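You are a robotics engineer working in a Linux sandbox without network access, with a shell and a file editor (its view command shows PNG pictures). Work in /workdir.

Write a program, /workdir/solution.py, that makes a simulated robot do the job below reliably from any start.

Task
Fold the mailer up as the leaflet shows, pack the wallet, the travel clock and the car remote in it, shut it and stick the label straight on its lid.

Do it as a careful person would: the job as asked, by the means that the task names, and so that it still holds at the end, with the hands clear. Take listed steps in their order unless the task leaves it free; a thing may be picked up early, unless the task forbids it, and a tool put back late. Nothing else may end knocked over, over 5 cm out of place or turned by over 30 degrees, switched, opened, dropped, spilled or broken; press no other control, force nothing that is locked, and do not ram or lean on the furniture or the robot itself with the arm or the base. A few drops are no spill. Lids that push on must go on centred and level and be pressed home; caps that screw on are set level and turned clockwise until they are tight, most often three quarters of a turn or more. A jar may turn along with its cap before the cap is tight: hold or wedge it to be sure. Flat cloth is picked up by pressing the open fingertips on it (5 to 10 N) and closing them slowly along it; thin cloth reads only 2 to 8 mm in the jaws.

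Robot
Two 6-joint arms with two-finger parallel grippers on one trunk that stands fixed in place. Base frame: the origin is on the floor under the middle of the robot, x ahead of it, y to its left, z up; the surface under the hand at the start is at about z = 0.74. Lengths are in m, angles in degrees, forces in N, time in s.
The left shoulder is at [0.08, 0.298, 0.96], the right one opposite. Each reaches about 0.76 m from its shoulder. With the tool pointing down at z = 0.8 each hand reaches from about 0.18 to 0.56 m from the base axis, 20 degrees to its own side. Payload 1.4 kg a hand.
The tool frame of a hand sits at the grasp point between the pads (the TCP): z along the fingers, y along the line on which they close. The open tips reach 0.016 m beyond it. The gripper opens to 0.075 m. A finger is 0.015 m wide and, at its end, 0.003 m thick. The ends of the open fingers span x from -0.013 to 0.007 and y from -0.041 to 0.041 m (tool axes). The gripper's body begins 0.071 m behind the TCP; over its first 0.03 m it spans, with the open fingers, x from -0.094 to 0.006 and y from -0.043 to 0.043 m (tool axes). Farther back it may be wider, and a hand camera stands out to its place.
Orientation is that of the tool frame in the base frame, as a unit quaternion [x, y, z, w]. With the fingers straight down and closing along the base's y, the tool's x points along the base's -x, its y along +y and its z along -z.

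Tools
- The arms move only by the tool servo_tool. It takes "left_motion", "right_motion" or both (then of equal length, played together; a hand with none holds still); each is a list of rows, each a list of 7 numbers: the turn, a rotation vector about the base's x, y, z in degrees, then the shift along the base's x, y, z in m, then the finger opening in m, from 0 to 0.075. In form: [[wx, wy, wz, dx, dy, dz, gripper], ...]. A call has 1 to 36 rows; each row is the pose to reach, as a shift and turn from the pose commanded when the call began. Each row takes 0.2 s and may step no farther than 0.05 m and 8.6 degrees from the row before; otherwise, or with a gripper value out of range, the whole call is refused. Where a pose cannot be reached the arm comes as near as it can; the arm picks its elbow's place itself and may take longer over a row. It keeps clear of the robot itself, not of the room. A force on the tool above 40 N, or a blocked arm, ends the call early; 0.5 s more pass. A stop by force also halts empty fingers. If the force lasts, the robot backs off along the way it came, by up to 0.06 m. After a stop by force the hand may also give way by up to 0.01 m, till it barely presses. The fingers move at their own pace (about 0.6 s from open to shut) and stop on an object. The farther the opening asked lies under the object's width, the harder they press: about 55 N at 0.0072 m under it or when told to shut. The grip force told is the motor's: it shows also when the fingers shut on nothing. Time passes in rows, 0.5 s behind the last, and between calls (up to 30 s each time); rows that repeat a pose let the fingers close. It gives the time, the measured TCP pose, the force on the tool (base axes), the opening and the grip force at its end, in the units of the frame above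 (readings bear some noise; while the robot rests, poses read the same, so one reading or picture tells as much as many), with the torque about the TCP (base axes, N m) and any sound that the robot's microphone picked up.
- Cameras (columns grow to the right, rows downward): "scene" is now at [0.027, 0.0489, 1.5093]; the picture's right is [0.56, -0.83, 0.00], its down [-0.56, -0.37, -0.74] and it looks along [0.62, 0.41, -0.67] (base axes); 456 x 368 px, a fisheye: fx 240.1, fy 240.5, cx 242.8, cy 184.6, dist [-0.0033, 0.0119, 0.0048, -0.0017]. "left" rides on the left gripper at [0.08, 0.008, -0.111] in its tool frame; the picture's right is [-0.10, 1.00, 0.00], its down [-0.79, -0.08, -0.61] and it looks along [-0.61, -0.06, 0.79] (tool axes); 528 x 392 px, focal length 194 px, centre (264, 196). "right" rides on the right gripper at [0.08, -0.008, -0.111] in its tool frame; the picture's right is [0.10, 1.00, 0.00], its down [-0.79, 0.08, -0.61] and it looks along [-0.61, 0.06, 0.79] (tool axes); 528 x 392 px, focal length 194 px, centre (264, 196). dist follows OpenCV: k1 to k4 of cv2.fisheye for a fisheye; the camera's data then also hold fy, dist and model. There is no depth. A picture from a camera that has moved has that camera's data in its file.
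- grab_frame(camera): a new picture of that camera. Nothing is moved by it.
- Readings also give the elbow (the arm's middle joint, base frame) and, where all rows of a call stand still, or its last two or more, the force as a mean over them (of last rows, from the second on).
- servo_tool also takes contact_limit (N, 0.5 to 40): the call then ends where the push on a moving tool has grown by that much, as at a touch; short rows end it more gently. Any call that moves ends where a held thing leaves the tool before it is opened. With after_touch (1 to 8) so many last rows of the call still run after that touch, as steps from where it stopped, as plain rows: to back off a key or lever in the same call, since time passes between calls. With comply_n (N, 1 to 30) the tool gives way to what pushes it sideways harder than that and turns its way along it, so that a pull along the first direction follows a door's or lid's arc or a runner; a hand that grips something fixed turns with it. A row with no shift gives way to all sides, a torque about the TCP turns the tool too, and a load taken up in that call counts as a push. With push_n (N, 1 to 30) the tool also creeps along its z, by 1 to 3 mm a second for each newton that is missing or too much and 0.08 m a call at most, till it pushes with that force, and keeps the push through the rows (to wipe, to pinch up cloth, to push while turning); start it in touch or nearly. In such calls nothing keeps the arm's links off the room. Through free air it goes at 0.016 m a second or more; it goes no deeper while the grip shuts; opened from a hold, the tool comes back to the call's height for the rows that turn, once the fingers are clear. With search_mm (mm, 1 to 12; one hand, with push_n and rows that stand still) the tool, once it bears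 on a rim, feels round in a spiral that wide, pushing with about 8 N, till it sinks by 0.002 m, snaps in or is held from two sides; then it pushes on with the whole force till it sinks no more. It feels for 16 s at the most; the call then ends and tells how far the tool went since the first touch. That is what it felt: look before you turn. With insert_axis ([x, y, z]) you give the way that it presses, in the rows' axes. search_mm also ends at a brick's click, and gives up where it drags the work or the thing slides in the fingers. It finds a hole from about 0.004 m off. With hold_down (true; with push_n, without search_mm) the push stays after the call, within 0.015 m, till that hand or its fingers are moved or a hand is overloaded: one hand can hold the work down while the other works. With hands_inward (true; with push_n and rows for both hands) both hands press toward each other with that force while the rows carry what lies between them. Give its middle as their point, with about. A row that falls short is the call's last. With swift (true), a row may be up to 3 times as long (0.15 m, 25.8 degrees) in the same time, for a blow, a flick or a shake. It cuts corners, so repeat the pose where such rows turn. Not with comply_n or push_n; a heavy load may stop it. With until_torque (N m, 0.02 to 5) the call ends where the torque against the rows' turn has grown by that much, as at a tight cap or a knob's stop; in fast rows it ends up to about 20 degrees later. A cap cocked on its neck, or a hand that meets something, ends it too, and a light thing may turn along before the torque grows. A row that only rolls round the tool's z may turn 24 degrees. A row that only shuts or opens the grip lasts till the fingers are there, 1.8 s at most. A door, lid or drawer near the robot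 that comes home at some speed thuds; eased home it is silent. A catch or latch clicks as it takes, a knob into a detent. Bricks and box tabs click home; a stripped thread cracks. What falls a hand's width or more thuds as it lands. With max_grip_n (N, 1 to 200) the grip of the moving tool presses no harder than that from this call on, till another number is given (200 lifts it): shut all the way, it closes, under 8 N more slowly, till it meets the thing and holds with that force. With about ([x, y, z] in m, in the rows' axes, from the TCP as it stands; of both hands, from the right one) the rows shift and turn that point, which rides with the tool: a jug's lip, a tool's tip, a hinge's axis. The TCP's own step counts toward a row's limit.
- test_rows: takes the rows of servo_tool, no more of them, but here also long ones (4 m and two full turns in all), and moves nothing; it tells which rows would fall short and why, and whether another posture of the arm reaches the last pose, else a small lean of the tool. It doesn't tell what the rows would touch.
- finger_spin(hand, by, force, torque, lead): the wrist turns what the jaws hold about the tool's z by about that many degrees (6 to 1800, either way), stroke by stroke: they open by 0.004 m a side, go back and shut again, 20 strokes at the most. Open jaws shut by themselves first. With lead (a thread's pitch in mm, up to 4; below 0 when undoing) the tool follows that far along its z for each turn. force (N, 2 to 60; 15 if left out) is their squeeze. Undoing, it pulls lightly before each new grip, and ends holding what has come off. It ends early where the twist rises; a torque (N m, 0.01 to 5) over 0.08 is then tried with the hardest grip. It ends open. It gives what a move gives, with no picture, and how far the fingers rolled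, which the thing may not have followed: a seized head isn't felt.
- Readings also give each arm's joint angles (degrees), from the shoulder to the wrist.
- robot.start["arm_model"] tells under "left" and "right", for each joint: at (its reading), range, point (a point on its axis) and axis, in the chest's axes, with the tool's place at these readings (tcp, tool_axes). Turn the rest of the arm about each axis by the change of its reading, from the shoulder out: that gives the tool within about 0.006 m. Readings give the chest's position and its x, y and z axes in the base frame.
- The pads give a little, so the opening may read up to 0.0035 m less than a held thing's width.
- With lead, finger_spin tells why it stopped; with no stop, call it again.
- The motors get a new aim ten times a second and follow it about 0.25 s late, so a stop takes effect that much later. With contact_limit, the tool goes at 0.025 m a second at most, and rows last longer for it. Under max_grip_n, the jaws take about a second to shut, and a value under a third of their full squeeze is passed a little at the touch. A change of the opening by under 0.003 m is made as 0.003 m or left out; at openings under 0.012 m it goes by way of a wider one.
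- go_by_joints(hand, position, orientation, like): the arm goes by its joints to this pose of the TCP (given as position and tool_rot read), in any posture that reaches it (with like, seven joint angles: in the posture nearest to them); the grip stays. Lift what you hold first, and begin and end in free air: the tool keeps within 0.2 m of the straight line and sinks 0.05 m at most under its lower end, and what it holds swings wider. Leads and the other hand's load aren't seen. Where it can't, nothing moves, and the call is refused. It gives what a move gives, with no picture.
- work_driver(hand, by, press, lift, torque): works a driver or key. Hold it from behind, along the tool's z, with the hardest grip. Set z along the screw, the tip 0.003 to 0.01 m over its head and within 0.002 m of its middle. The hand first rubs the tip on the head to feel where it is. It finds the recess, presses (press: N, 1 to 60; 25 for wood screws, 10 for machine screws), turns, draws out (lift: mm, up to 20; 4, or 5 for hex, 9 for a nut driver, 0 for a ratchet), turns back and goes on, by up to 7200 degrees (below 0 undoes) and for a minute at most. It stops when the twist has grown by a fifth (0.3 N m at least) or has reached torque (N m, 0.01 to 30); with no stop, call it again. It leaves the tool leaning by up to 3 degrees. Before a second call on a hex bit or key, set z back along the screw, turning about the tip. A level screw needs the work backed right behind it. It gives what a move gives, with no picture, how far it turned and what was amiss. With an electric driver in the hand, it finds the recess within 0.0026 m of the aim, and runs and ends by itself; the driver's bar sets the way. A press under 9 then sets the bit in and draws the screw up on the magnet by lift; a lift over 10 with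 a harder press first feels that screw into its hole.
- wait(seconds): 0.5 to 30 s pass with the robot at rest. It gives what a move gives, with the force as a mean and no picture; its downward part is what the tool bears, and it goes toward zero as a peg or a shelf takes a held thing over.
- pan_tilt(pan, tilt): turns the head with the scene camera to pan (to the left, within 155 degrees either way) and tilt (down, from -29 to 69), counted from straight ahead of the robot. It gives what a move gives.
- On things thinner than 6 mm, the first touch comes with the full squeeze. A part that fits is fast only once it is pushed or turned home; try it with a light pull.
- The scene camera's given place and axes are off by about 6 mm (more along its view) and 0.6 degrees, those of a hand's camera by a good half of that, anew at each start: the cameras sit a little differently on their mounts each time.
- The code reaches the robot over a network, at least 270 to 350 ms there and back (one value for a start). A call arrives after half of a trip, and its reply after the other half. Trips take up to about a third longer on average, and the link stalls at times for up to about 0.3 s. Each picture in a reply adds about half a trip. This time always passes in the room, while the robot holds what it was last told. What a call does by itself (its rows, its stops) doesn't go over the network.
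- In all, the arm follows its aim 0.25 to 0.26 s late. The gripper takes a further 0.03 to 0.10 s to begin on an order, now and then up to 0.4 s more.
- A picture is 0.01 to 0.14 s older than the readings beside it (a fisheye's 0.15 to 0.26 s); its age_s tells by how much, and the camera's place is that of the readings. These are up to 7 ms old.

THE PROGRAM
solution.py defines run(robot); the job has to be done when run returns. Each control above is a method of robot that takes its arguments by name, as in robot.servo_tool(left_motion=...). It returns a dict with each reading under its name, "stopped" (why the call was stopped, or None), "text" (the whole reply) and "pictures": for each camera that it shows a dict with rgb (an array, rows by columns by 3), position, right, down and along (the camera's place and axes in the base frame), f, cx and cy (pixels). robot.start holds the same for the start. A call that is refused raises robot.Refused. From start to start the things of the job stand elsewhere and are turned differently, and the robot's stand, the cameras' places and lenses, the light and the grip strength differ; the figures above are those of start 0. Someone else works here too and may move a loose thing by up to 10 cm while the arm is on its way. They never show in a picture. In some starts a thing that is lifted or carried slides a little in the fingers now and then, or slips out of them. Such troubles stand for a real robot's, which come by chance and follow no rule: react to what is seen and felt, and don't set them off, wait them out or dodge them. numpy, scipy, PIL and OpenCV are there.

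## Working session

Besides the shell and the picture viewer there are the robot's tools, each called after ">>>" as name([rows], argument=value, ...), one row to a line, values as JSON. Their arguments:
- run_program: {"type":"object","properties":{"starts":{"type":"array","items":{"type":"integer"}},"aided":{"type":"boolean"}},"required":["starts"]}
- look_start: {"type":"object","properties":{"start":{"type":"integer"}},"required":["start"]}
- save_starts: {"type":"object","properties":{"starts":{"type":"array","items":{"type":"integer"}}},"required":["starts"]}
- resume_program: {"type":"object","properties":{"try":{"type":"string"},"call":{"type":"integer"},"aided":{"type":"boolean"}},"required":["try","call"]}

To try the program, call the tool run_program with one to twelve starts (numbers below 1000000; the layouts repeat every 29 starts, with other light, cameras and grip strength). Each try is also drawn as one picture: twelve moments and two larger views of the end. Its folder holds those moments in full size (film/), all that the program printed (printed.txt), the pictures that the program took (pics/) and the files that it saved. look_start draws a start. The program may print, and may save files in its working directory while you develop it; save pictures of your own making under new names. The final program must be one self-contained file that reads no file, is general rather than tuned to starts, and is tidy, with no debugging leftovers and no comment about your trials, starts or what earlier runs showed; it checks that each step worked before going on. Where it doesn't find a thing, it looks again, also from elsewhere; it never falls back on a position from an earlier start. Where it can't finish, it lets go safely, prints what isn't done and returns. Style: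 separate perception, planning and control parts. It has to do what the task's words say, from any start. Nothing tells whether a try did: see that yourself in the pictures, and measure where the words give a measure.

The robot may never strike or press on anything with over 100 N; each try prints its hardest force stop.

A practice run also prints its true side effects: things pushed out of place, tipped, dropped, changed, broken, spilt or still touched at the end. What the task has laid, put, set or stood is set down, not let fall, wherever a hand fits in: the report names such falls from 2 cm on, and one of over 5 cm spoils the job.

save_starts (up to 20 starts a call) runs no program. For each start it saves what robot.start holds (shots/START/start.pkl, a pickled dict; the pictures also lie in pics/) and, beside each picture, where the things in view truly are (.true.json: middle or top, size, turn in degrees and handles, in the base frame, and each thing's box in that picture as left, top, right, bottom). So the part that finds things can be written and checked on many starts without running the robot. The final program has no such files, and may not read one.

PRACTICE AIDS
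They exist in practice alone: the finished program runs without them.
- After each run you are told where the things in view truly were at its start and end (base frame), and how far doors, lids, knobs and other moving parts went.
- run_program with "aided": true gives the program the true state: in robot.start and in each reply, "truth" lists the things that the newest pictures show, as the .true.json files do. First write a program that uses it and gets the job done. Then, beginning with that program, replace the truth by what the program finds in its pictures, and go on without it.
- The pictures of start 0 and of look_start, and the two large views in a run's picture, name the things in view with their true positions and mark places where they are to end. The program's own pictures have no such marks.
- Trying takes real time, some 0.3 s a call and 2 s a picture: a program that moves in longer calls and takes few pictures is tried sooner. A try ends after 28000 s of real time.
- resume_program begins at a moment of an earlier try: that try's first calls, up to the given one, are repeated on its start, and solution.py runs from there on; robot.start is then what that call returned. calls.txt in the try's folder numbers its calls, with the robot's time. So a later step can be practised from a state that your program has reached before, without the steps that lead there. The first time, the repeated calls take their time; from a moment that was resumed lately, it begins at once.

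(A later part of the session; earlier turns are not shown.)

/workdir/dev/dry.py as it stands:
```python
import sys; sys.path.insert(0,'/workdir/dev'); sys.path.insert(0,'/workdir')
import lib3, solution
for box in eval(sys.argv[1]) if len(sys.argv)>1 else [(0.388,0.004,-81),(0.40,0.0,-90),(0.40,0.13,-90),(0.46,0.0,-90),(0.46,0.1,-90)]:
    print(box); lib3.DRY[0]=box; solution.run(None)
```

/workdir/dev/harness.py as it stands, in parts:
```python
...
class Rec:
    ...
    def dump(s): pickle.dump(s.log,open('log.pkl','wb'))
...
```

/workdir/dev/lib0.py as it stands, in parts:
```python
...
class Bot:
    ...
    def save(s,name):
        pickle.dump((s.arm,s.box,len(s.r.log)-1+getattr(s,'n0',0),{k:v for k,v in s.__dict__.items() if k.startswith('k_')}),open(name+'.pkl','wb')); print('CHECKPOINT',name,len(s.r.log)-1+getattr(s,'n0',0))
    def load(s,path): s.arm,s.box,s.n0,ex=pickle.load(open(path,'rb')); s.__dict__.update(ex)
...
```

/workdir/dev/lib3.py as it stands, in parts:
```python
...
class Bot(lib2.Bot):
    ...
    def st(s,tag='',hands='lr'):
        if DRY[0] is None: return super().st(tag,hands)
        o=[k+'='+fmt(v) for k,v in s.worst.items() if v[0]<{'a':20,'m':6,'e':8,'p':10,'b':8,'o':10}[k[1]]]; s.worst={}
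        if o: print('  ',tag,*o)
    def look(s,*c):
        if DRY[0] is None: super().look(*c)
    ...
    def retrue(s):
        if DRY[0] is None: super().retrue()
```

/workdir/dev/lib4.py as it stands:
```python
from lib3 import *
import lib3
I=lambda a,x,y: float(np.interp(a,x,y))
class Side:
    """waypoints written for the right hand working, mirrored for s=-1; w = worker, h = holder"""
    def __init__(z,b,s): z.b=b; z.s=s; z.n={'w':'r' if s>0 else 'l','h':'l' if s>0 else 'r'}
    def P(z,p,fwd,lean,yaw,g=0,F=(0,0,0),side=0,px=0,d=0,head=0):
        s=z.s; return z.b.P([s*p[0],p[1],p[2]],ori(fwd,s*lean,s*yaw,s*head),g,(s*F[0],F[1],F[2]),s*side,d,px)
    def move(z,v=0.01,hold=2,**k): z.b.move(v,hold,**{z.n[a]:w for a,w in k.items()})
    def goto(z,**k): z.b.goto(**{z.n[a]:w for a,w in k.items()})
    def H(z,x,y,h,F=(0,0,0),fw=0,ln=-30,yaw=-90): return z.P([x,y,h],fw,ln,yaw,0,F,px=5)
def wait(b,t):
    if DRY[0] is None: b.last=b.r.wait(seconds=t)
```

>>> resume_program(try="005_start11", call=25, aided=true)

```text
start 11: the program ran to its end; ended at 160 s after 29 calls; force stops 0; side effects: post box is still touched; picture: runs/044_start11/film.png
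truly, at the start (base frame, m): mailer middle [0.388, 0.004, 0.741], turned -81.0 degrees; wallet middle [0.401, 0.49, 0.748], turned 153.0 degrees; mailer inside top [0.392, 0.005, 0.743], turned -81.0 degrees; travel clock middle [0.325, 0.33, 0.748], turned 50.0 degrees; car remote middle [0.535, -0.195, 0.748], turned 34.0 degrees; label middle [0.376, -0.354, 0.815], turned -106.0 degrees; mailer left inner wall middle [0.355, 0.213, 0.741], turned to -0.0 degrees (shut 90.0, open 0.0); mailer left wall top middle [0.361, 0.175, 0.741], turned to -0.0 degrees (shut 90.0, open 0.0); mailer left outer wall middle [0.367, 0.137, 0.741], turned to -0.0 degrees (shut 90.0, open 0.0); label feeder middle [0.422, -0.367, 0.777], turned -106.0 degrees; mailer left back ear middle [0.451, 0.133, 0.741], turned to 0.0 degrees (shut 90.0, open 0.0); mailer left front ear middle [0.288, 0.107, 0.741], turned to -0.0 degrees (shut 90.0, open 0.0); mailer left lid wing middle [0.534, 0.142, 0.741], turned to 0.0 degrees (shut 90.0, open 0.0); mailer back wall middle [0.471, 0.018, 0.741], turned to -0.0 degrees (shut 90.0, open 0.0); mailer front wall middle [0.305, -0.009, 0.741], turned to 0.0 degrees (shut 90.0, open 0.0); mailer lid middle [0.553, 0.031, 0.741], turned to -0.0 degrees (shut 90.0, open 0.0)
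truly, at the end (base frame, m): mailer middle [0.424, 0.016, 0.741], turned -84.0 degrees; mailer inside top [0.428, 0.016, 0.743], turned -84.0 degrees; travel clock middle [0.325, 0.33, 0.748], turned 50.0 degrees; car remote middle [0.535, -0.195, 0.748], turned 34.0 degrees; mailer front wall middle [0.34, 0.007, 0.742], turned to 0.0 degrees (shut 90.0, open 0.0); mailer left outer wall middle [0.409, 0.149, 0.741], turned to 0.0 degrees (shut 90.0, open 0.0); mailer back wall middle [0.508, 0.025, 0.741], turned to -0.0 degrees (shut 90.0, open 0.0); mailer left back ear middle [0.494, 0.141, 0.742], turned to 0.0 degrees (shut 90.0, open 0.0); mailer right front ear middle [0.354, -0.109, 0.742], turned to 0.0 degrees (shut 90.0, open 0.0); mailer left wall top middle [0.405, 0.188, 0.742], turned to 0.1 degrees (shut 90.0, open 0.0); mailer left front ear middle [0.329, 0.121, 0.75], turned to 23.4 degrees (shut 90.0, open 0.0); mailer right outer wall middle [0.439, -0.117, 0.742], turned to 0.1 degrees (shut 90.0, open 0.0); mailer left inner wall middle [0.401, 0.225, 0.742], turned to -0.0 degrees (shut 90.0, open 0.0); mailer left lid wing middle [0.577, 0.146, 0.742], turned to 0.0 degrees (shut 90.0, open 0.0); mailer lid middle [0.59, 0.034, 0.742], turned to 0.4 degrees (shut 90.0, open 0.0); mailer right back ear middle [0.519, -0.091, 0.742], turned to 0.1 degrees (shut 90.0, open 0.0)
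truly, parts that move: mailer left inner wall turns from 90 (shut) to 0 (open) degrees: -0 at the start, -0 to -0 on the way, -0 at the end; mailer left wall top turns from 90 (shut) to 0 (open) degrees: -0 at the start, -0 to 0.1 on the way, 0.1 at the end; mailer left outer wall turns from 90 (shut) to 0 (open) degrees: -0 at the start, -0 to -0 on the way, 0 at the end; mailer left back ear turns from 90 (shut) to 0 (open) degrees: 0 at the start, 0 to 0 on the way, 0 at the end; mailer left front ear turns from 90 (shut) to 0 (open) degrees: -0 at the start, -0 to 48 on the way, 23.4 at the end; mailer left lid wing turns from 90 (shut) to 0 (open) degrees: 0 at the start, 0 to 0 on the way, 0 at the end; mailer back wall turns from 90 (shut) to 0 (open) degrees: -0 at the start, -0 to -0 on the way, -0 at the end; mailer front wall turns from 90 (shut) to 0 (open) degrees: 0 at the start, 0 to 0 on the way, 0 at the end
drag l [-122  -24    2] [ 2 -6 10] r [158 -12   2] [ 3 -2  8]  [ 23 -20   2] 4 0
peak lfe=48 [0 0 2] 0 0
ear lfe=22 [0 0 2] 0 0
under l [-119  -84   13] [-1  2 -3] lfe=36 [0 0 2] 0 0
lift l [-118  -82   43] [ 0  0 -2] lfe=30 [ 2  1 21] 0 5
scoop r [  47 -104    2] [ 1 -2  1] lfe=30 [ 3  9 20] 1 5
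left r [  47 -104    2] [ 1 -1  1] lfe=24 [ 5 15  2] 2 0
hold l [ 7 93  1] [-2  2 17] r [  37 -120    3] [ 0 -1  1] lfe=24 rlw=1 [0 0 2] 0 0
mirror l [ 7 92  1] [-2  2 15] r [ 43 -38 131] [ 1 -1  0] rlw=1 [0 0 2] 0 0
back r [  45 -101    6] [0 0 2] rlw=1 [0 0 2] 0 0
floor l [-50  18   1] [-5  0 21] r [  45 -101    5] [0 0 1] lfe=23 [0 0 1] 0 0
fw40 l [-50  18   1] [-4  1 20] r [ 38 -76  52] [ 0  0 -2] lfe=23 [0 0 1] 0 0
fw90 l [-50  18   1] [-4  1 20] r [ 44 -35  71] [ 1 -2  0] lfe=23 [0 0 1] 0 0
fw140 l [-50  18   1] [-5  1 20] r [48 -3 38] [ 1 -3  1] lfe=23 [0 0 1] 0 0
fw rest l [-50  18   1] [-4  1 19] r [ 46 -81  49] [-1  1 -1] lfe=23 [0 0 1] 0 0
CHECKPOINT fw 54
```

```bash
cd /workdir; cat > solution.py <<'E'
import sys; sys.path.insert(0,'/workdir/dev')
from lib4 import *
def run(robot):
    b=Bot(robot); b.load('/workdir/runs/005_start11/cal.pkl'); R,L=Side(b,1),Side(b,-1)
    try:
        G=lambda S,z,F=(0,0,0): S.P([140,0,z],10,10,90,0,F,px=5)
        b.goto(l=G(L,50),r=G(R,50)); b.move(l=[G(L,3),G(L,3,(0,0,-3))],r=[G(R,3),G(R,3,(0,0,-3))]); b.box=np.array([0.435,0.05,D(-92)])
        b.move(l=[G(L,3,(0,0,-3))],r=[G(R,3,(0,0,-3))]); b.st('drag'); b.move(l=[G(L,3),G(L,50)],r=[G(R,3),G(R,50)]); b.retrue()
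        S=R; H=S.H; N=10
        E=lambda x,z,n=0,d=0: S.P([x,-80,z],10,10,0,25,(-n,0,-d),-1,5)
        S.goto(h=H(-30,-80,50),w=E(150,60))
        def A(a,n=N,t=10,r=45.6):
            c,s=cs(a); f=min(2,a*0.16)
            return S.P([95+r*c,-80,0.5+r*s],10,t,0,25,(-n*c-f*s,0,f*c-n*s),-1,5)
        S.move(h=[H(-30,-80,3),H(-30,-80,3,[2,0,-14])],w=[E(150,10),E(150,1),E(150,1,0,1.5)],hold=0)
        S.move(0.003,w=[E(143,0,2,1.5),E(140,0,4,3)],hold=0)
        S.move(h=[H(-30,-80,3,[N-4,0,-10-N])],w=[E(140,0,N,3)])
        S.move(0.003,w=[A(a) for a in range(4,52,4)]); b.st('peak','')
        S.move(h=[H(-30,-80,3,[2,0,-14])],w=[A(48,0),A(48,0,r=70)]); b.st('ear','')
        C=lambda x,y,z,F=(0,0,0),t=35,sd=20,g=60: S.P([x,y,z],t,sd,90,g,F,1,5)
        b.move(0.02,l=[H(-30,-80,3),H(-30,-80,30),H(5,95,30),H(5,95,3),H(5,95,3,[3,0,-13])],r=[A(48,0,r=90)]); b.goto(r=C(136,-125,45,sd=0)); b.st('hold'); b.save('ear')
        b.move(0.005,r=[C(136,-122,4,sd=0),C(136,-97,4,(0,1,0),sd=0)]); b.st('scoop','r'); b.look('l','r')
        b.move(0.005,r=[C(130,-97,12,(0,2,1),sd=0)]); b.st('lift','r')
        b.move(0.006,r=[C(100,-103,8,(0,2,1),sd=0),C(45,-103,6,(0,2,1),sd=10)]); b.st('slide','r'); b.look('l')
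        def M(a,f=1.5):
            c,s=cs(a); return C(45,49-152*c,4+152*s,(0,f*(s+.5),f*c))
        b.move(r=[M(a) for a in range(4,50,5)],hold=10); b.st('mirror')
        b.move(r=[M(a,0.5) for a in range(45,-1,-5)]); b.st('back','r')
        b.move(l=[H(5,95,3),H(5,95,40),H(-50,22,40,ln=-35),H(-50,22,3,ln=-35),H(-50,22,3,[4,-1,-17],ln=-35)]); b.st('floor'); b.look('l')
        def W(a,f=3):
            c,s=cs(a); r=I(a,[0,40],[54,58]); return C(45,-49-r*c-1.5*s,1.5+r*s-1.5*c+3*(a<1),(0,f*s+I(a,[0,30],[2,0]),f*c),I(a,[0,60],[35,22]),g=I(a,[30,80],[60,25]))
        for a0,a1 in((0,40),(40,90),(90,140)):
            b.move(0.006,r=[W(a) for a in range(a0+5,a1+1,5)]); b.st('fw%d'%a1)
        wait(b,10)
        b.move(r=[W(a,0) for a in range(135,59,-5)]); b.st('fw rest'); b.look('scene'); b.save('fw')
    finally: b.r.dump()
E
python3 dev/dry.py "[(0.388,0.004,-81)]" 2>&1 | tail
```

```text
(0.388, 0.004, -81)
```

```bash
cd /workdir && ls dev && cat solution.py && cat dev/lib4.py
```

```text
__pycache__
clear.py
d1.py
d2.py
dry.py
flatfit.py
geo.py
harness.py
kin.py
lib0.py
lib1.py
lib2.py
lib3.py
lib4.py
out.sh
p4.pkl
p4b.pkl
res.sh
show.py
t1.py
t10.py
t11.py
t2.py
t3.py
t4.py
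t5.py
t6.py
t7.py
t8.py
t9.py
util.py
view.py
import sys; sys.path.insert(0,'/workdir/dev')
from lib4 import *
def run(robot):
    b=Bot(robot); b.load('/workdir/runs/005_start11/cal.pkl'); R,L=Side(b,1),Side(b,-1)
    try:
        G=lambda S,z,F=(0,0,0): S.P([140,0,z],10,10,90,0,F,px=5)
        b.goto(l=G(L,50),r=G(R,50)); b.move(l=[G(L,3),G(L,3,(0,0,-3))],r=[G(R,3),G(R,3,(0,0,-3))]); b.box=np.array([0.435,0.05,D(-92)])
        b.move(l=[G(L,3,(0,0,-3))],r=[G(R,3,(0,0,-3))]); b.st('drag'); b.move(l=[G(L,3),G(L,50)],r=[G(R,3),G(R,50)]); b.retrue()
        S=R; H=S.H; N=10
        E=lambda x,z,n=0,d=0: S.P([x,-80,z],10,10,0,25,(-n,0,-d),-1,5)
        S.goto(h=H(-30,-80,50),w=E(150,60))
        def A(a,n=N,t=10,r=45.6):
            c,s=cs(a); f=min(2,a*0.16)
            return S.P([95+r*c,-80,0.5+r*s],10,t,0,25,(-n*c-f*s,0,f*c-n*s),-1,5)
        S.move(h=[H(-30,-80,3),H(-30,-80,3,[2,0,-14])],w=[E(150,10),E(150,1),E(150,1,0,1.5)],hold=0)
        S.move(0.003,w=[E(143,0,2,1.5),E(140,0,4,3)],hold=0)
        S.move(h=[H(-30,-80,3,[N-4,0,-10-N])],w=[E(140,0,N,3)])
        S.move(0.003,w=[A(a) for a in range(4,52,4)]); b.st('peak','')
        S.move(h=[H(-30,-80,3,[2,0,-14])],w=[A(48,0),A(48,0,r=70)]); b.st('ear','')
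        C=lambda x,y,z,F=(0,0,0),t=35,sd=20,g=60: S.P([x,y,z],t,sd,90,g,F,1,5)
        b.move(0.02,l=[H(-30,-80,3),H(-30,-80,30),H(5,95,30),H(5,95,3),H(5,95,3,[3,0,-13])],r=[A(48,0,r=90)]); b.goto(r=C(136,-125,45,sd=0)); b.st('hold'); b.save('ear')
        b.move(0.005,r=[C(136,-122,4,sd=0),C(136,-97,4,(0,1,0),sd=0)]); b.st('scoop','r'); b.look('l','r')
        b.move(0.005,r=[C(130,-97,12,(0,2,1),sd=0)]); b.st('lift','r')
        b.move(0.006,r=[C(100,-103,8,(0,2,1),sd=0),C(45,-103,6,(0,2,1),sd=10)]); b.st('slide','r'); b.look('l')
        def M(a,f=1.5):
            c,s=cs(a); return C(45,49-152*c,4+152*s,(0,f*(s+.5),f*c))
        b.move(r=[M(a) for a in range(4,50,5)],hold=10); b.st('mirror')
        b.move(r=[M(a,0.5) for a in range(45,-1,-5)]); b.st('back','r')
        b.move(l=[H(5,95,3),H(5,95,40),H(-50,22,40,ln=-35),H(-50,22,3,ln=-35),H(-50,22,3,[4,-1,-17],ln=-35)]); b.st('floor'); b.look('l')
        def W(a,f=3):
            c,s=cs(a); r=I(a,[0,40],[54,58]); return C(45,-49-r*c-1.5*s,1.5+r*s-1.5*c+3*(a<1),(0,f*s+I(a,[0,30],[2,0]),f*c),I(a,[0,60],[35,22]),g=I(a,[30,80],[60,25]))
        for a0,a1 in((0,40),(40,90),(90,140)):
            b.move(0.006,r=[W(a) for a in range(a0+5,a1+1,5)]); b.st('fw%d'%a1)
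        wait(b,10)
        b.move(r=[W(a,0) for a in range(135,59,-5)]); b.st('fw rest'); b.look('scene'); b.save('fw')
    finally: b.r.dump()
from lib3 import *
import lib3
I=lambda a,x,y: float(np.interp(a,x,y))
class Side:
    """waypoints written for the right hand working, mirrored for s=-1; w = worker, h = holder"""
    def __init__(z,b,s): z.b=b; z.s=s; z.n={'w':'r' if s>0 else 'l','h':'l' if s>0 else 'r'}
    def P(z,p,fwd,lean,yaw,g=0,F=(0,0,0),side=0,px=0,d=0,head=0):
        s=z.s; return z.b.P([s*p[0],p[1],p[2]],ori(fwd,s*lean,s*yaw,s*head),g,(s*F[0],F[1],F[2]),s*side,d,px)
    def move(z,v=0.01,hold=2,**k): z.b.move(v,hold,**{z.n[a]:w for a,w in k.items()})
    def goto(z,**k): z.b.goto(**{z.n[a]:w for a,w in k.items()})
    def H(z,x,y,h,F=(0,0,0),fw=0,ln=-30,yaw=-90): return z.P([x,y,h],fw,ln,yaw,0,F,px=5)
def wait(b,t):
    if DRY[0] is None: b.last=b.r.wait(seconds=t)
```

```bash
cd /workdir && cat dev/lib0.py dev/lib1.py dev/lib2.py dev/lib3.py
```

```text
"""experiment library"""
import numpy as np, cv2, pickle, time
from scipy.optimize import least_squares
from scipy.spatial.transform import Rotation as Rot
from kin import *
from harness import Rec, orient, mat, rv
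import flatfit as ff
from util import camR, project, ray, onplane
np.set_printoptions(suppress=True,linewidth=200,precision=3)
CAM={h:(mat(D(v)),np.array([0.08,0.008*SIDE[h],-0.111])) for h,v in (('left',[-28.47,-31.35,91.76]),('right',[-30.6,-27.71,81.09]))}
K=np.array([194.55,263.5,195.5,0]); SAG=D([0,0.05,0.05,0.48,1.1,1.1]); TZ=0.74
def grav(h,a):
    p,R,P,A=chain(h,a)
    C=np.array([(P[1]+P[2])/2,(P[2]+P[3])/2,(P[3]+P[4])/2,P[4],P[4]+R@[0.005,0,0.08]]); m=np.array([1.47,0.98,0.47,0.4,0.7])*9.81
    out=np.zeros(6)
    for j in range(1,6):
        d=m[j-1:]@(C[j-1:]-P[j]); out[j]=-d[1]*A[j,0]+d[0]*A[j,1]
    return out
class Arm:
    def __init__(s,h): s.h=h; s.x=np.zeros(18); s.b0=np.array([0.06,0.3*SIDE[h],0.96]); s.cmd=None; s.g=0.075; s.goal=None
    def pose(s,a,x=None,tau=None):
        x=s.x if x is None else x
        p,T=fk(s.h,a+D(x[:6])+SAG*(grav(s.h,a) if tau is None else tau)); B=mat(D(x[12:15]))
        return B@(p-s.b0)+s.b0+x[15:18]/1000,B@T
    def cam(s,a,x=None,tau=None):
        x=s.x if x is None else x
        p,T=s.pose(a,x,tau); return T@mat(D(x[6:9]))@CAM[s.h][0],p+T@(CAM[s.h][1]+x[9:12]/1000)
    def solve(s,p,R,F=None):
        if F is not None:
            a,m=s.solve(p,R); t,T,P,A=chain(s.h,a); t=t+T@[0,0,0.016]
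            return a+(np.cross(t-P,F)*A).sum(1)/STIFF,m
        B=mat(D(s.x[12:15])); a,m=ik(s.h,B.T@(np.asarray(p)-s.b0-s.x[15:18]/1000)+s.b0,B.T@R)
        a=a-D(s.x[:6]); return a-SAG*grav(s.h,a),m
STIFF=np.array([80,80,80,16,11.5,11.])
PRIOR=np.r_[0.7,1,1,1.5,1.5,3,[.25]*3,[3.5]*3,[.5]*3,[5]*3]
class Bot:
    def __init__(s,robot):
        s.r=Rec(robot); s.last=robot.start; s.arm={h:Arm(h) for h in SIDE}; s.box=np.zeros(3)
    def save(s,name):
        pickle.dump((s.arm,s.box,len(s.r.log)-1+getattr(s,'n0',0),{k:v for k,v in s.__dict__.items() if k.startswith('k_')}),open(name+'.pkl','wb')); print('CHECKPOINT',name,len(s.r.log)-1+getattr(s,'n0',0))
    def load(s,path): s.arm,s.box,s.n0,ex=pickle.load(open(path,'rb')); s.__dict__.update(ex)
    def q(s,h):
        a=ik(h,np.array(s.last[h+'_position']),Rot.from_quat(s.last[h+'_tool_rot']).as_matrix())[0]
        return 0.5*(a+joints(h,s.last[h+'_joint angles']))
    def anchor(s,h,p,R):
        s.last=s.r.go_by_joints(hand=h,position=list(map(float,p)),orientation=Rot.from_matrix(R).as_quat().tolist()); s.arm[h].cmd=ik(h,np.array(p),R)[0]; s.arm[h].goal=(np.array(p,float),R)
    def play(s,paths,hold=1,**kw):
        """paths: hand -> list of (joint angles, grip)"""
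        n=max(len(v) for v in paths.values())+hold
        paths={h:list(v)+[v[-1]]*(n-len(v)) for h,v in paths.items()}
        for i in range(0,n,36):
            args={}
            for h,v in paths.items():
                p0,R0=fk(h,s.arm[h].cmd); rows=[]
                for a,g in v[i:i+36]:
                    p,R=fk(h,a); rows.append([*map(float,np.degrees(rv(R@R0.T))),*map(float,p-p0),float(g)])
                args[h+'_motion']=rows; s.arm[h].cmd,s.arm[h].g=v[i:i+36][-1]
            s.last=s.r.servo_tool(**args,**kw)
            if s.last['stopped']: raise RuntimeError(s.last['stopped'])
            for k in s.last:
                if not k.startswith(('left_','right_','chest','head pan','stopped','text','time_s','truth','pictures')) and 'joints allow' not in k: print('NOTE',k,s.last[k])
                if 'out of reach' in k: raise RuntimeError(k)
        return s.last
    def jpath(s,h,p,R,g=None,v=0.04):
        A=s.arm[h]; a0=A.cmd; a1,m=A.solve(p,R); g=A.g if g is None else g
        if m<0: print('UNREACHABLE',h,p,np.degrees(a1))
        for n in range(1,100):
            Q=[a0+(a1-a0)*i/n for i in range(n+1)]; P=[fk(h,a) for a in Q]
            if all(np.linalg.norm(P[i][0]-P[i+1][0])<v and np.linalg.norm(rv(P[i][1]@P[i+1][1].T))<D(8) for i in range(n)): break
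        A.goal=(np.array(p,float),R); return [(a,g) for a in Q[1:]]
    def lpath(s,h,way,v=0.01,w=6,g=None):
        A=s.arm[h]; out=[]; g=A.g if g is None else g
        for wp in way:
            p,R=wp[:2]; g=wp[2] if len(wp)>2 and wp[2] is not None else g; F0=getattr(A,'F',np.zeros(3)); F=np.array(wp[3],float) if len(wp)>3 else np.zeros(3); A.F=F
            p0,R0=A.goal; p=np.array(p,float); d=rv(R@R0.T); n=max(1,int(np.ceil(max(np.linalg.norm(p-p0)/v,np.linalg.norm(d)/D(w),np.linalg.norm(F-F0)/2.5))))
            for i in range(1,n+1):
                a,m=A.solve(p0+(p-p0)*i/n,mat(d*i/n)@R0,F0+(F-F0)*i/n); out.append((a,g))
                if m<0: print('UNREACHABLE',h,p,np.degrees(a))
            A.goal=(p,R)
        return out
    def go(s,h,p,R,g=None): return s.play({h:s.jpath(h,p,R,g)},2)
    def line(s,h,way,v=0.01,g=None,hold=2,**kw): return s.play({h:s.lpath(h,way,v,g=g)},hold,**kw)
    def pic(s,c):
        p=s.r.grab_frame(camera=c)['pictures'][c]
        if c in SIDE: p['q']=s.q(c); p['pose']=s.arm[c].cam(p['q'])
        p['tools']={h:s.arm[h].pose(s.q(h))+(s.last[h+'_width'],) for h in SIDE}; p['box']=s.box.copy()
        return p
    def calibrate(s,box):
        s.box=np.array(box,float); P,N=ff.samples(); obs=[]; rng=np.random.default_rng(0)
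        M=rz(box[2]); c=np.array([box[0],box[1],TZ]); mid=c+M@[0,0.05,0]
        for h in SIDE:
            sd=SIDE[h]; s.go(h,[0.33,0.15*sd,0.97],DOWN)
            for tilt,az,yaw,z in [(0,0,0,.95),(35,-90,-30,.9),(35,0,0,.97),(20,-45,-120,.92),(30,60,-90,.9),(10,180,-45,.88),(40,-120,-70,.95),(25,-45,45,.95)]:
                R=orient(tilt,az*sd,yaw*sd); v=R@[-0.2,0,0.98]; p=mid+v*(z-TZ)/v[2]-R@[0.05,0,0]; p[2]=z
                if s.arm[h].solve(p,R)[1]<0.05: print('skip',h,tilt,az,yaw); continue
                s.go(h,p,R); pc=s.pic(h); Rc,o=pc['pose']
                Rc,o,good,q,n,r=ff.fitpose(pc['rgb'],M.T@Rc,M.T@(o-c),K,P,N)
                if good.sum()>120 and r.std()<0.5: obs.append((h,pc['q'],Rc,o,grav(h,pc['q'])))
                else: print('bad fit',good.sum(),r.std())
            s.go(h,[0.33,0.15*sd,0.97],DOWN); s.go(h,[0.25,0.45*sd,1.0],orient(0,0,30*sd))
        def res(x):
            M=rz(box[2]+x[38]/1000); c=np.array([box[0]+x[36]/1000,box[1]+x[37]/1000,TZ]); out=[]
            for h,a,Rc,o,tau in obs:
                R2,o2=s.arm[h].cam(a,x[:18] if h=='left' else x[18:36],tau)
                out+=list((o2-M@o-c)*1000/0.45)+list(np.degrees(rv(R2@(M@Rc).T))/0.07)
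            return np.r_[out,x[:18]/PRIOR,x[18:36]/PRIOR,x[36:]/np.array(s.boxprior)]
        x=least_squares(res,np.zeros(39)).x; print('cal',len(obs),res(x)[:-39].std(),x[36:]); print(x[:18]); print(x[18:36])
        s.arm['left'].x=x[:18]; s.arm['right'].x=x[18:36]; s.box=s.box+x[36:]/1000
        for h in SIDE: s.arm[h].goal=s.arm[h].pose(s.arm[h].cmd)
    boxprior=[0.5,0.5,3]
    def W(s,p): return rz(s.box[2])@(np.array(p,float)/1000)+[s.box[0],s.box[1],TZ]
    def B(s,p): return rz(s.box[2]).T@(p-np.array([s.box[0],s.box[1],TZ]))*1000
    def tip(s,h,pb,tilt,az,yaw,pt=(0,0,0.016)):
        """tool pose with tool point pt at the box-frame point pb (mm); az, yaw in the frame in which the box stands at -90"""
        R=rz(s.box[2]+np.pi/2)@orient(tilt,az,yaw); return s.W(pb)-R@np.array(pt),R
    def where(s,h,pt=(0,0,0.016)):
        p,R=s.arm[h].pose(s.q(h)); return s.B(p+R@np.array(pt)).round(1)
    def rep(s,h,tag=''):
        A=s.arm[h]; print(tag,h[0],'cmd',s.B(A.goal[0]+A.goal[1]@[0,0,0.016]).round(1),'is',s.where(h),'dq',np.degrees(s.q(h)-A.cmd).round(2),'F',(rz(s.box[2]).T@s.last.get(h+'_mean force',s.last[h+'_contact_force'])).round(1),'w',s.last[h+'_width'])
    def truth(s):
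        print('  truth',' '.join(''.join(w[0] for w in t['name'].split()[1:])+'=%.0f'%t['now'] for t in s.last.get('truth',[]) if abs(t.get('now',0))>0.6),[(t['centre'],t['yaw'],t['tilt']) for t in s.last.get('truth',[]) if t['name']=='mailer'])
"""experiment library, with friction feed-forward"""
from lib0 import *
import lib0
LAG=D([0.15,0.28,0.24,0.17,0.22,0.2])
class Bot(lib0.Bot):
    verbose=False
    def play(s,paths,hold=1,**kw):
        out={}
        for h,v in paths.items():
            A=s.arm[h]; des=getattr(A,'des',A.cmd); sg=getattr(A,'sg',np.zeros(6)); o=[]
            for it in v:
                a,g=it[:2]; a0=it[2] if len(it)>2 else a
                sg=np.clip(sg+(a0-des)/D(0.08),-1,1); des=a0; o.append((a+sg*LAG,g))
            A.des,A.sg=des,sg; out[h]=o
        return super().play(out,hold,**kw)
    def lpath(s,h,way,v=0.01,w=6,g=None):
        A=s.arm[h]; out=[]; g=A.g if g is None else g
        for wp in way:
            p,R=wp[:2]; g=wp[2] if len(wp)>2 and wp[2] is not None else g; F0=getattr(A,'F',np.zeros(3)); F=np.array(wp[3],float) if len(wp)>3 else np.zeros(3); A.F=F
            p0,R0=A.goal; p=np.array(p,float); d=rv(R@R0.T); n=max(1,int(np.ceil(max(np.linalg.norm(p-p0)/v,np.linalg.norm(d)/D(w),np.linalg.norm(F-F0)/2.5)-1e-6)))
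            for i in range(1,n+1):
                pi,Ri=p0+(p-p0)*i/n,mat(d*i/n)@R0
                a,m=A.solve(pi,Ri,F0+(F-F0)*i/n); out.append((a,g,A.solve(pi,Ri)[0]))
                if m<0: raise RuntimeError('UNREACHABLE %s %s %s'%(h,p,np.degrees(a).round()))
            A.goal=(p,R)
        return out
    def Fb(s,f): return rz(s.box[2])@np.array(f,float)
    def rep(s,h,tag=''):
        A=s.arm[h]; print(tag,h[0],'cmd',s.B(A.goal[0]+A.goal[1]@[0,0,0.016]).round(1),'is',s.where(h),'F',(rz(s.box[2]).T@s.last.get(h+'_mean force',s.last[h+'_contact_force'])).round(1),'w',s.last[h+'_width'],s.last.get('sound',''))
    def ang(s):
        return {''.join(w[0] for w in t['name'].split()[1:]):t['now'] for t in s.last.get('truth',[]) if 'now' in t}
"""experiment library: box-frame waypoints"""
from lib1 import *
import lib1, lib0
def solve(s,p,R,F=None,pt=(0,0,0.016)):
    B=mat(D(s.x[12:15])); a,m=ik(s.h,B.T@(np.asarray(p)-s.b0-s.x[15:18]/1000)+s.b0,B.T@R)
    a=a-D(s.x[:6]); a=a-SAG*grav(s.h,a)
    if F is not None:
        t,T,P,A=chain(s.h,a); tau=(np.cross(t+T@np.array(getattr(s,'pt',pt))-P,F)*A).sum(1); a=a+tau*(1/STIFF+SAG)
    return a,m
lib0.Arm.solve=solve
def cs(a): return np.cos(D(a)),np.sin(D(a))
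class Bot(lib1.Bot):
    def T(s,p,tilt,az,yaw,g=0,F=(0,0,0),side=0,px=0,s_=0):
        """waypoint: fingertip (side 0: between the fingers, +-1: that finger's inner corner) at box point p"""
        pt=(px/1000,side*g/2000,0.016-s_/1000); return s.tip(None,p,tilt,az,yaw,pt)+(g/1000,s.Fb(F),pt)
    def lpath(s,h,way,v=0.01,w=6,g=None):
        A=s.arm[h]; out=[]
        for wp in way:
            if len(wp)>4: A.pt=wp[4]
            out+=super().lpath(h,[wp],v,w,g)
        return out
    def goto(s,**k):
        s.play({{'l':'left','r':'right'}[h]:s.jpath({'l':'left','r':'right'}[h],*w[:3]) for h,w in k.items()},1)
    def move(s,v=0.01,hold=2,**k):
        s.play({{'l':'left','r':'right'}[h]:s.lpath({'l':'left','r':'right'}[h],w,v) for h,w in k.items()},hold)
    def st(s,tag='',hands='lr'):
        o=[]
        for h in SIDE:
            if h[0] in hands: o+=[h[0],s.where(h,getattr(s.arm[h],'pt',(0,0,0.016))).round().astype(int),(rz(s.box[2]).T@s.last.get(h+'_mean force',s.last[h+'_contact_force'])).round().astype(int)]
        m=[(s.B(np.array(t['centre'])).round().astype(int),round(t['yaw']-np.degrees(s.box[2])),t['tilt']) for t in s.last.get('truth',[]) if t['name']=='mailer']
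        print(tag,*o,' '.join('%s=%.0f'%kv for kv in sorted(s.ang().items()) if abs(kv[1])>0.6),*(m[0] if m else ()),*[str(v) for k,v in s.last.items() if 'sound' in k or 'heard' in k])
    def look(s,*c):
        for k in c or ('scene',): s.pic({'l':'left','r':'right'}.get(k,k))
    def retrue(s):
        for t in s.last.get('truth',[]):
            if t['name']=='mailer': s.box=np.array([*t['centre'][:2],D(t['yaw'])])
from lib2 import *
import lib2, lib0, geo
from geo import ori, frames, on, fmt
DRY=[None]
class Bot(lib2.Bot):
    exp=None; skip=()
    def __init__(s,robot):
        if robot is not None: return super().__init__(robot)
        s.r=type('R',(),{'dump':lambda s:0,'log':[]})(); s.worst={}
    def load(s,path):
        super().load(path)
        if DRY[0] is not None:
            old=s.box.copy(); s.box=np.array([*DRY[0][:2],D(DRY[0][2])]); M=rz(s.box[2]-old[2]); sh=lambda p: M@(p-[*old[:2],0])+[*s.box[:2],0]
            for h,A in s.arm.items():
                if A.goal[0][2]<0.97 and abs(A.goal[0][1])<0.3: A.goal=(sh(A.goal[0]),M@A.goal[1]); A.des=A.cmd=A.solve(*A.goal)[0]
    def P(s,p,R,g=0,F=(0,0,0),side=0,d=0,px=0):
        pt=np.array((px/1000,side*g/2000,0.016-d/1000)); R=rz(s.box[2]+np.pi/2)@R
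        return s.W(p)-R@pt,R,g/1000,s.Fb(F),pt
    def tr(s,name='mailer'):
        for t in s.last.get('truth',[]):
            if t['name']==name: return t
    def play(s,paths,hold=1,**kw):
        if DRY[0] is None: return super().play(paths,hold,**kw)
        S=geo.Scene([*s.box[:2],np.degrees(s.box[2])]); n=max(map(len,paths.values()))
        def put(k,v): s.worst[k]=min(s.worst.get(k,(1e9,)),v)
        for i in sorted({*range(0,n,3),n-1}):
            A={}
            for h,v in paths.items(): it=v[min(i,len(v)-1)]; s.arm[h].cmd,s.arm[h].g=it[:2]; s.arm[h].des=it[2] if len(it)>2 else it[0]
            for h in SIDE:
                a=s.arm[h].cmd; A[h]=dict(h=h,a=a,parts=geo.armparts(h,a,s.arm[h].g))
                if h not in paths: continue
                lim=np.minimum(a-LO,HI-a); put(h[0]+'m',(np.degrees(lim.min()),'J%d'%(lim.argmin()+1))); put(h[0]+'p',geo.plat(A[h]))
                d=np.linalg.norm(fk(h,a)[0]-fk(h,s.arm[h].des)[0])*1000; put(h[0]+'o',(140-d,'offset'))
                if a[2]<D(30): put(h[0]+'e',(np.degrees(a[2])-14,'far'))
            put('aa',geo.pair(A['left']['parts'],A['right']['parts']))
            if s.exp is not None:
                F=s.exp(i/max(1,n-1)) if callable(s.exp) else s.exp; F=F if 'base' in F else frames(F)
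                for h in SIDE:
                    p,R=s.arm[h].pose(getattr(s.arm[h],'des',s.arm[h].cmd)); a=ik(h,p,R)[0]
                    put(h[0]+'b',S.vsbox(dict(h=h,a=a,parts=geo.armparts(h,a,s.arm[h].g),tip=p+R@[0,0,0.016]),F,s.skip,28))
    def st(s,tag='',hands='lr'):
        if DRY[0] is None: return super().st(tag,hands)
        o=[k+'='+fmt(v) for k,v in s.worst.items() if v[0]<{'a':20,'m':6,'e':8,'p':10,'b':8,'o':10}[k[1]]]; s.worst={}
        if o: print('  ',tag,*o)
    def look(s,*c):
        if DRY[0] is None: super().look(*c)
    def save(s,n):
        if DRY[0] is None: super().save(n)
    def retrue(s):
        if DRY[0] is None: super().retrue()
```

>>> resume_program(try="005_start11", call=25, aided=true)

```text
start 11: the program ran to its end; ended at 155 s after 28 calls; force stops 0; side effects: post box is still touched; picture: runs/045_start11/film.png
truly, at the start (base frame, m): mailer middle [0.388, 0.004, 0.741], turned -81.0 degrees; wallet middle [0.401, 0.49, 0.748], turned 153.0 degrees; mailer inside top [0.392, 0.005, 0.743], turned -81.0 degrees; travel clock middle [0.325, 0.33, 0.748], turned 50.0 degrees; car remote middle [0.535, -0.195, 0.748], turned 34.0 degrees; label middle [0.376, -0.354, 0.815], turned -106.0 degrees; mailer left inner wall middle [0.355, 0.213, 0.741], turned to -0.0 degrees (shut 90.0, open 0.0); mailer left wall top middle [0.361, 0.175, 0.741], turned to -0.0 degrees (shut 90.0, open 0.0); mailer left outer wall middle [0.367, 0.137, 0.741], turned to -0.0 degrees (shut 90.0, open 0.0); label feeder middle [0.422, -0.367, 0.777], turned -106.0 degrees; mailer left back ear middle [0.451, 0.133, 0.741], turned to 0.0 degrees (shut 90.0, open 0.0); mailer left front ear middle [0.288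, 0.107, 0.741], turned to -0.0 degrees (shut 90.0, open 0.0); mailer left lid wing middle [0.534, 0.142, 0.741], turned to 0.0 degrees (shut 90.0, open 0.0); mailer back wall middle [0.471, 0.018, 0.741], turned to -0.0 degrees (shut 90.0, open 0.0); mailer front wall middle [0.305, -0.009, 0.741], turned to 0.0 degrees (shut 90.0, open 0.0); mailer lid middle [0.553, 0.031, 0.741], turned to -0.0 degrees (shut 90.0, open 0.0)
truly, at the end (base frame, m): mailer middle [0.448, 0.053, 0.741], turned -101.0 degrees; wallet middle [0.401, 0.49, 0.748], turned 153.0 degrees; mailer inside top [0.452, 0.053, 0.743], turned -101.0 degrees; travel clock middle [0.325, 0.33, 0.748], turned 50.0 degrees; car remote middle [0.535, -0.195, 0.748], turned 34.0 degrees; mailer right front ear middle [0.345, -0.043, 0.751], turned to 26.7 degrees (shut 90.0, open 0.0); mailer front wall middle [0.365, 0.069, 0.742], turned to 0.0 degrees (shut 90.0, open 0.0); mailer back wall middle [0.53, 0.038, 0.748], turned to 9.9 degrees (shut 90.0, open 0.0); mailer left outer wall middle [0.473, 0.185, 0.742], turned to 0.6 degrees (shut 90.0, open 0.0); mailer left front ear middle [0.388, 0.183, 0.742], turned to 0.0 degrees (shut 90.0, open 0.0); mailer right outer wall middle [0.423, -0.078, 0.742], turned to 0.4 degrees (shut 90.0, open 0.0); mailer left back ear middle [0.55, 0.152, 0.747], turned to 0.0 degrees (shut 90.0, open 0.0); mailer right back ear middle [0.507, -0.076, 0.747], turned to 0.1 degrees (shut 90.0, open 0.0); mailer lid middle [0.611, 0.022, 0.762], turned to 0.0 degrees (shut 90.0, open 0.0); mailer left inner wall middle [0.487, 0.26, 0.743], turned to -0.0 degrees (shut 90.0, open 0.0); mailer left lid wing middle [0.631, 0.134, 0.762], turned to 0.0 degrees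 (shut 90.0, open 0.0)
truly, parts that move: mailer left inner wall turns from 90 (shut) to 0 (open) degrees: -0 at the start, -0 to -0 on the way, -0 at the end; mailer left wall top turns from 90 (shut) to 0 (open) degrees: -0 at the start, -0 to 0.1 on the way, 0.1 at the end; mailer left outer wall turns from 90 (shut) to 0 (open) degrees: -0 at the start, -0 to 0.6 on the way, 0.6 at the end; mailer left back ear turns from 90 (shut) to 0 (open) degrees: 0 at the start, 0 to 0 on the way, 0 at the end; mailer left front ear turns from 90 (shut) to 0 (open) degrees: -0 at the start, -0 to -0 on the way, 0 at the end; mailer left lid wing turns from 90 (shut) to 0 (open) degrees: 0 at the start, 0 to 0 on the way, 0 at the end; mailer back wall turns from 90 (shut) to 0 (open) degrees: -0 at the start, -0 to 39.4 on the way, 9.9 at the end; mailer front wall turns from 90 (shut) to 0 (open) degrees: 0 at the start, -1.5 to 7 on the way, 0 at the end
drag l [-128  -12    3] [ 1 -5  7] r [151  -7   2] [ 2 -1  5]  [ 20 -14   1] 3 0
peak rfe=55 [0 0 2] 0 0
ear rfe=26 [0 0 2] 0 0
hold l [ 7 92  1] [-2  1 14] r [137 -91  69] [0 0 0] rfe=26 [0 0 2] 0 0
CHECKPOINT ear 37
scoop r [ 139 -105    2] [ 2 -6  5] rfe=19 [0 0 1] 0 0
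lift r [ 139 -103   10] [ 1 -3 -2] rfe=26 [0 0 2] 0 1
slide r [  66 -107    3] [ 3 -3  2] bw=1 rfe=34 [-23  22   2] -13 1
mirror l [  8 105   1] [-3  1 13] r [ 67 -63 109] [ 4 -6  0] bw=39 fw=6 rfe=29 [-19  34  33] -13 40
back r [  55 -107    2] [ 2 -4  6] bw=4 fw=-2 rfe=27 row=1 [-23  23   5] -13 4
floor l [-48  20   1] [-4  0 19] r [  51 -106    3] [ 2 -1  1] bw=10 fw=7 rfe=27 [-22  25   1] -12 0
fw40 l [-48  21   1] [-4  0 18] r [ 37 -77  53] [-1  0 -2] bw=10 rfe=27 [-21  26   1] -12 0
fw90 l [-48  21   1] [-4  0 18] r [ 45 -33  68] [ 2 -2  1] bw=10 rfe=27 [-21  26   1] -12 0
fw140 l [-48  20   1] [-4  0 18] r [50 -1 36] [ 1 -2  1] bw=10 rfe=27 [-21  26   1] -12 0
fw rest l [-48  20   1] [-4  0 18] r [ 46 -80  50] [-1  1 -1] bw=10 rfe=27 [-21  26   1] -12 0
CHECKPOINT fw 53
```

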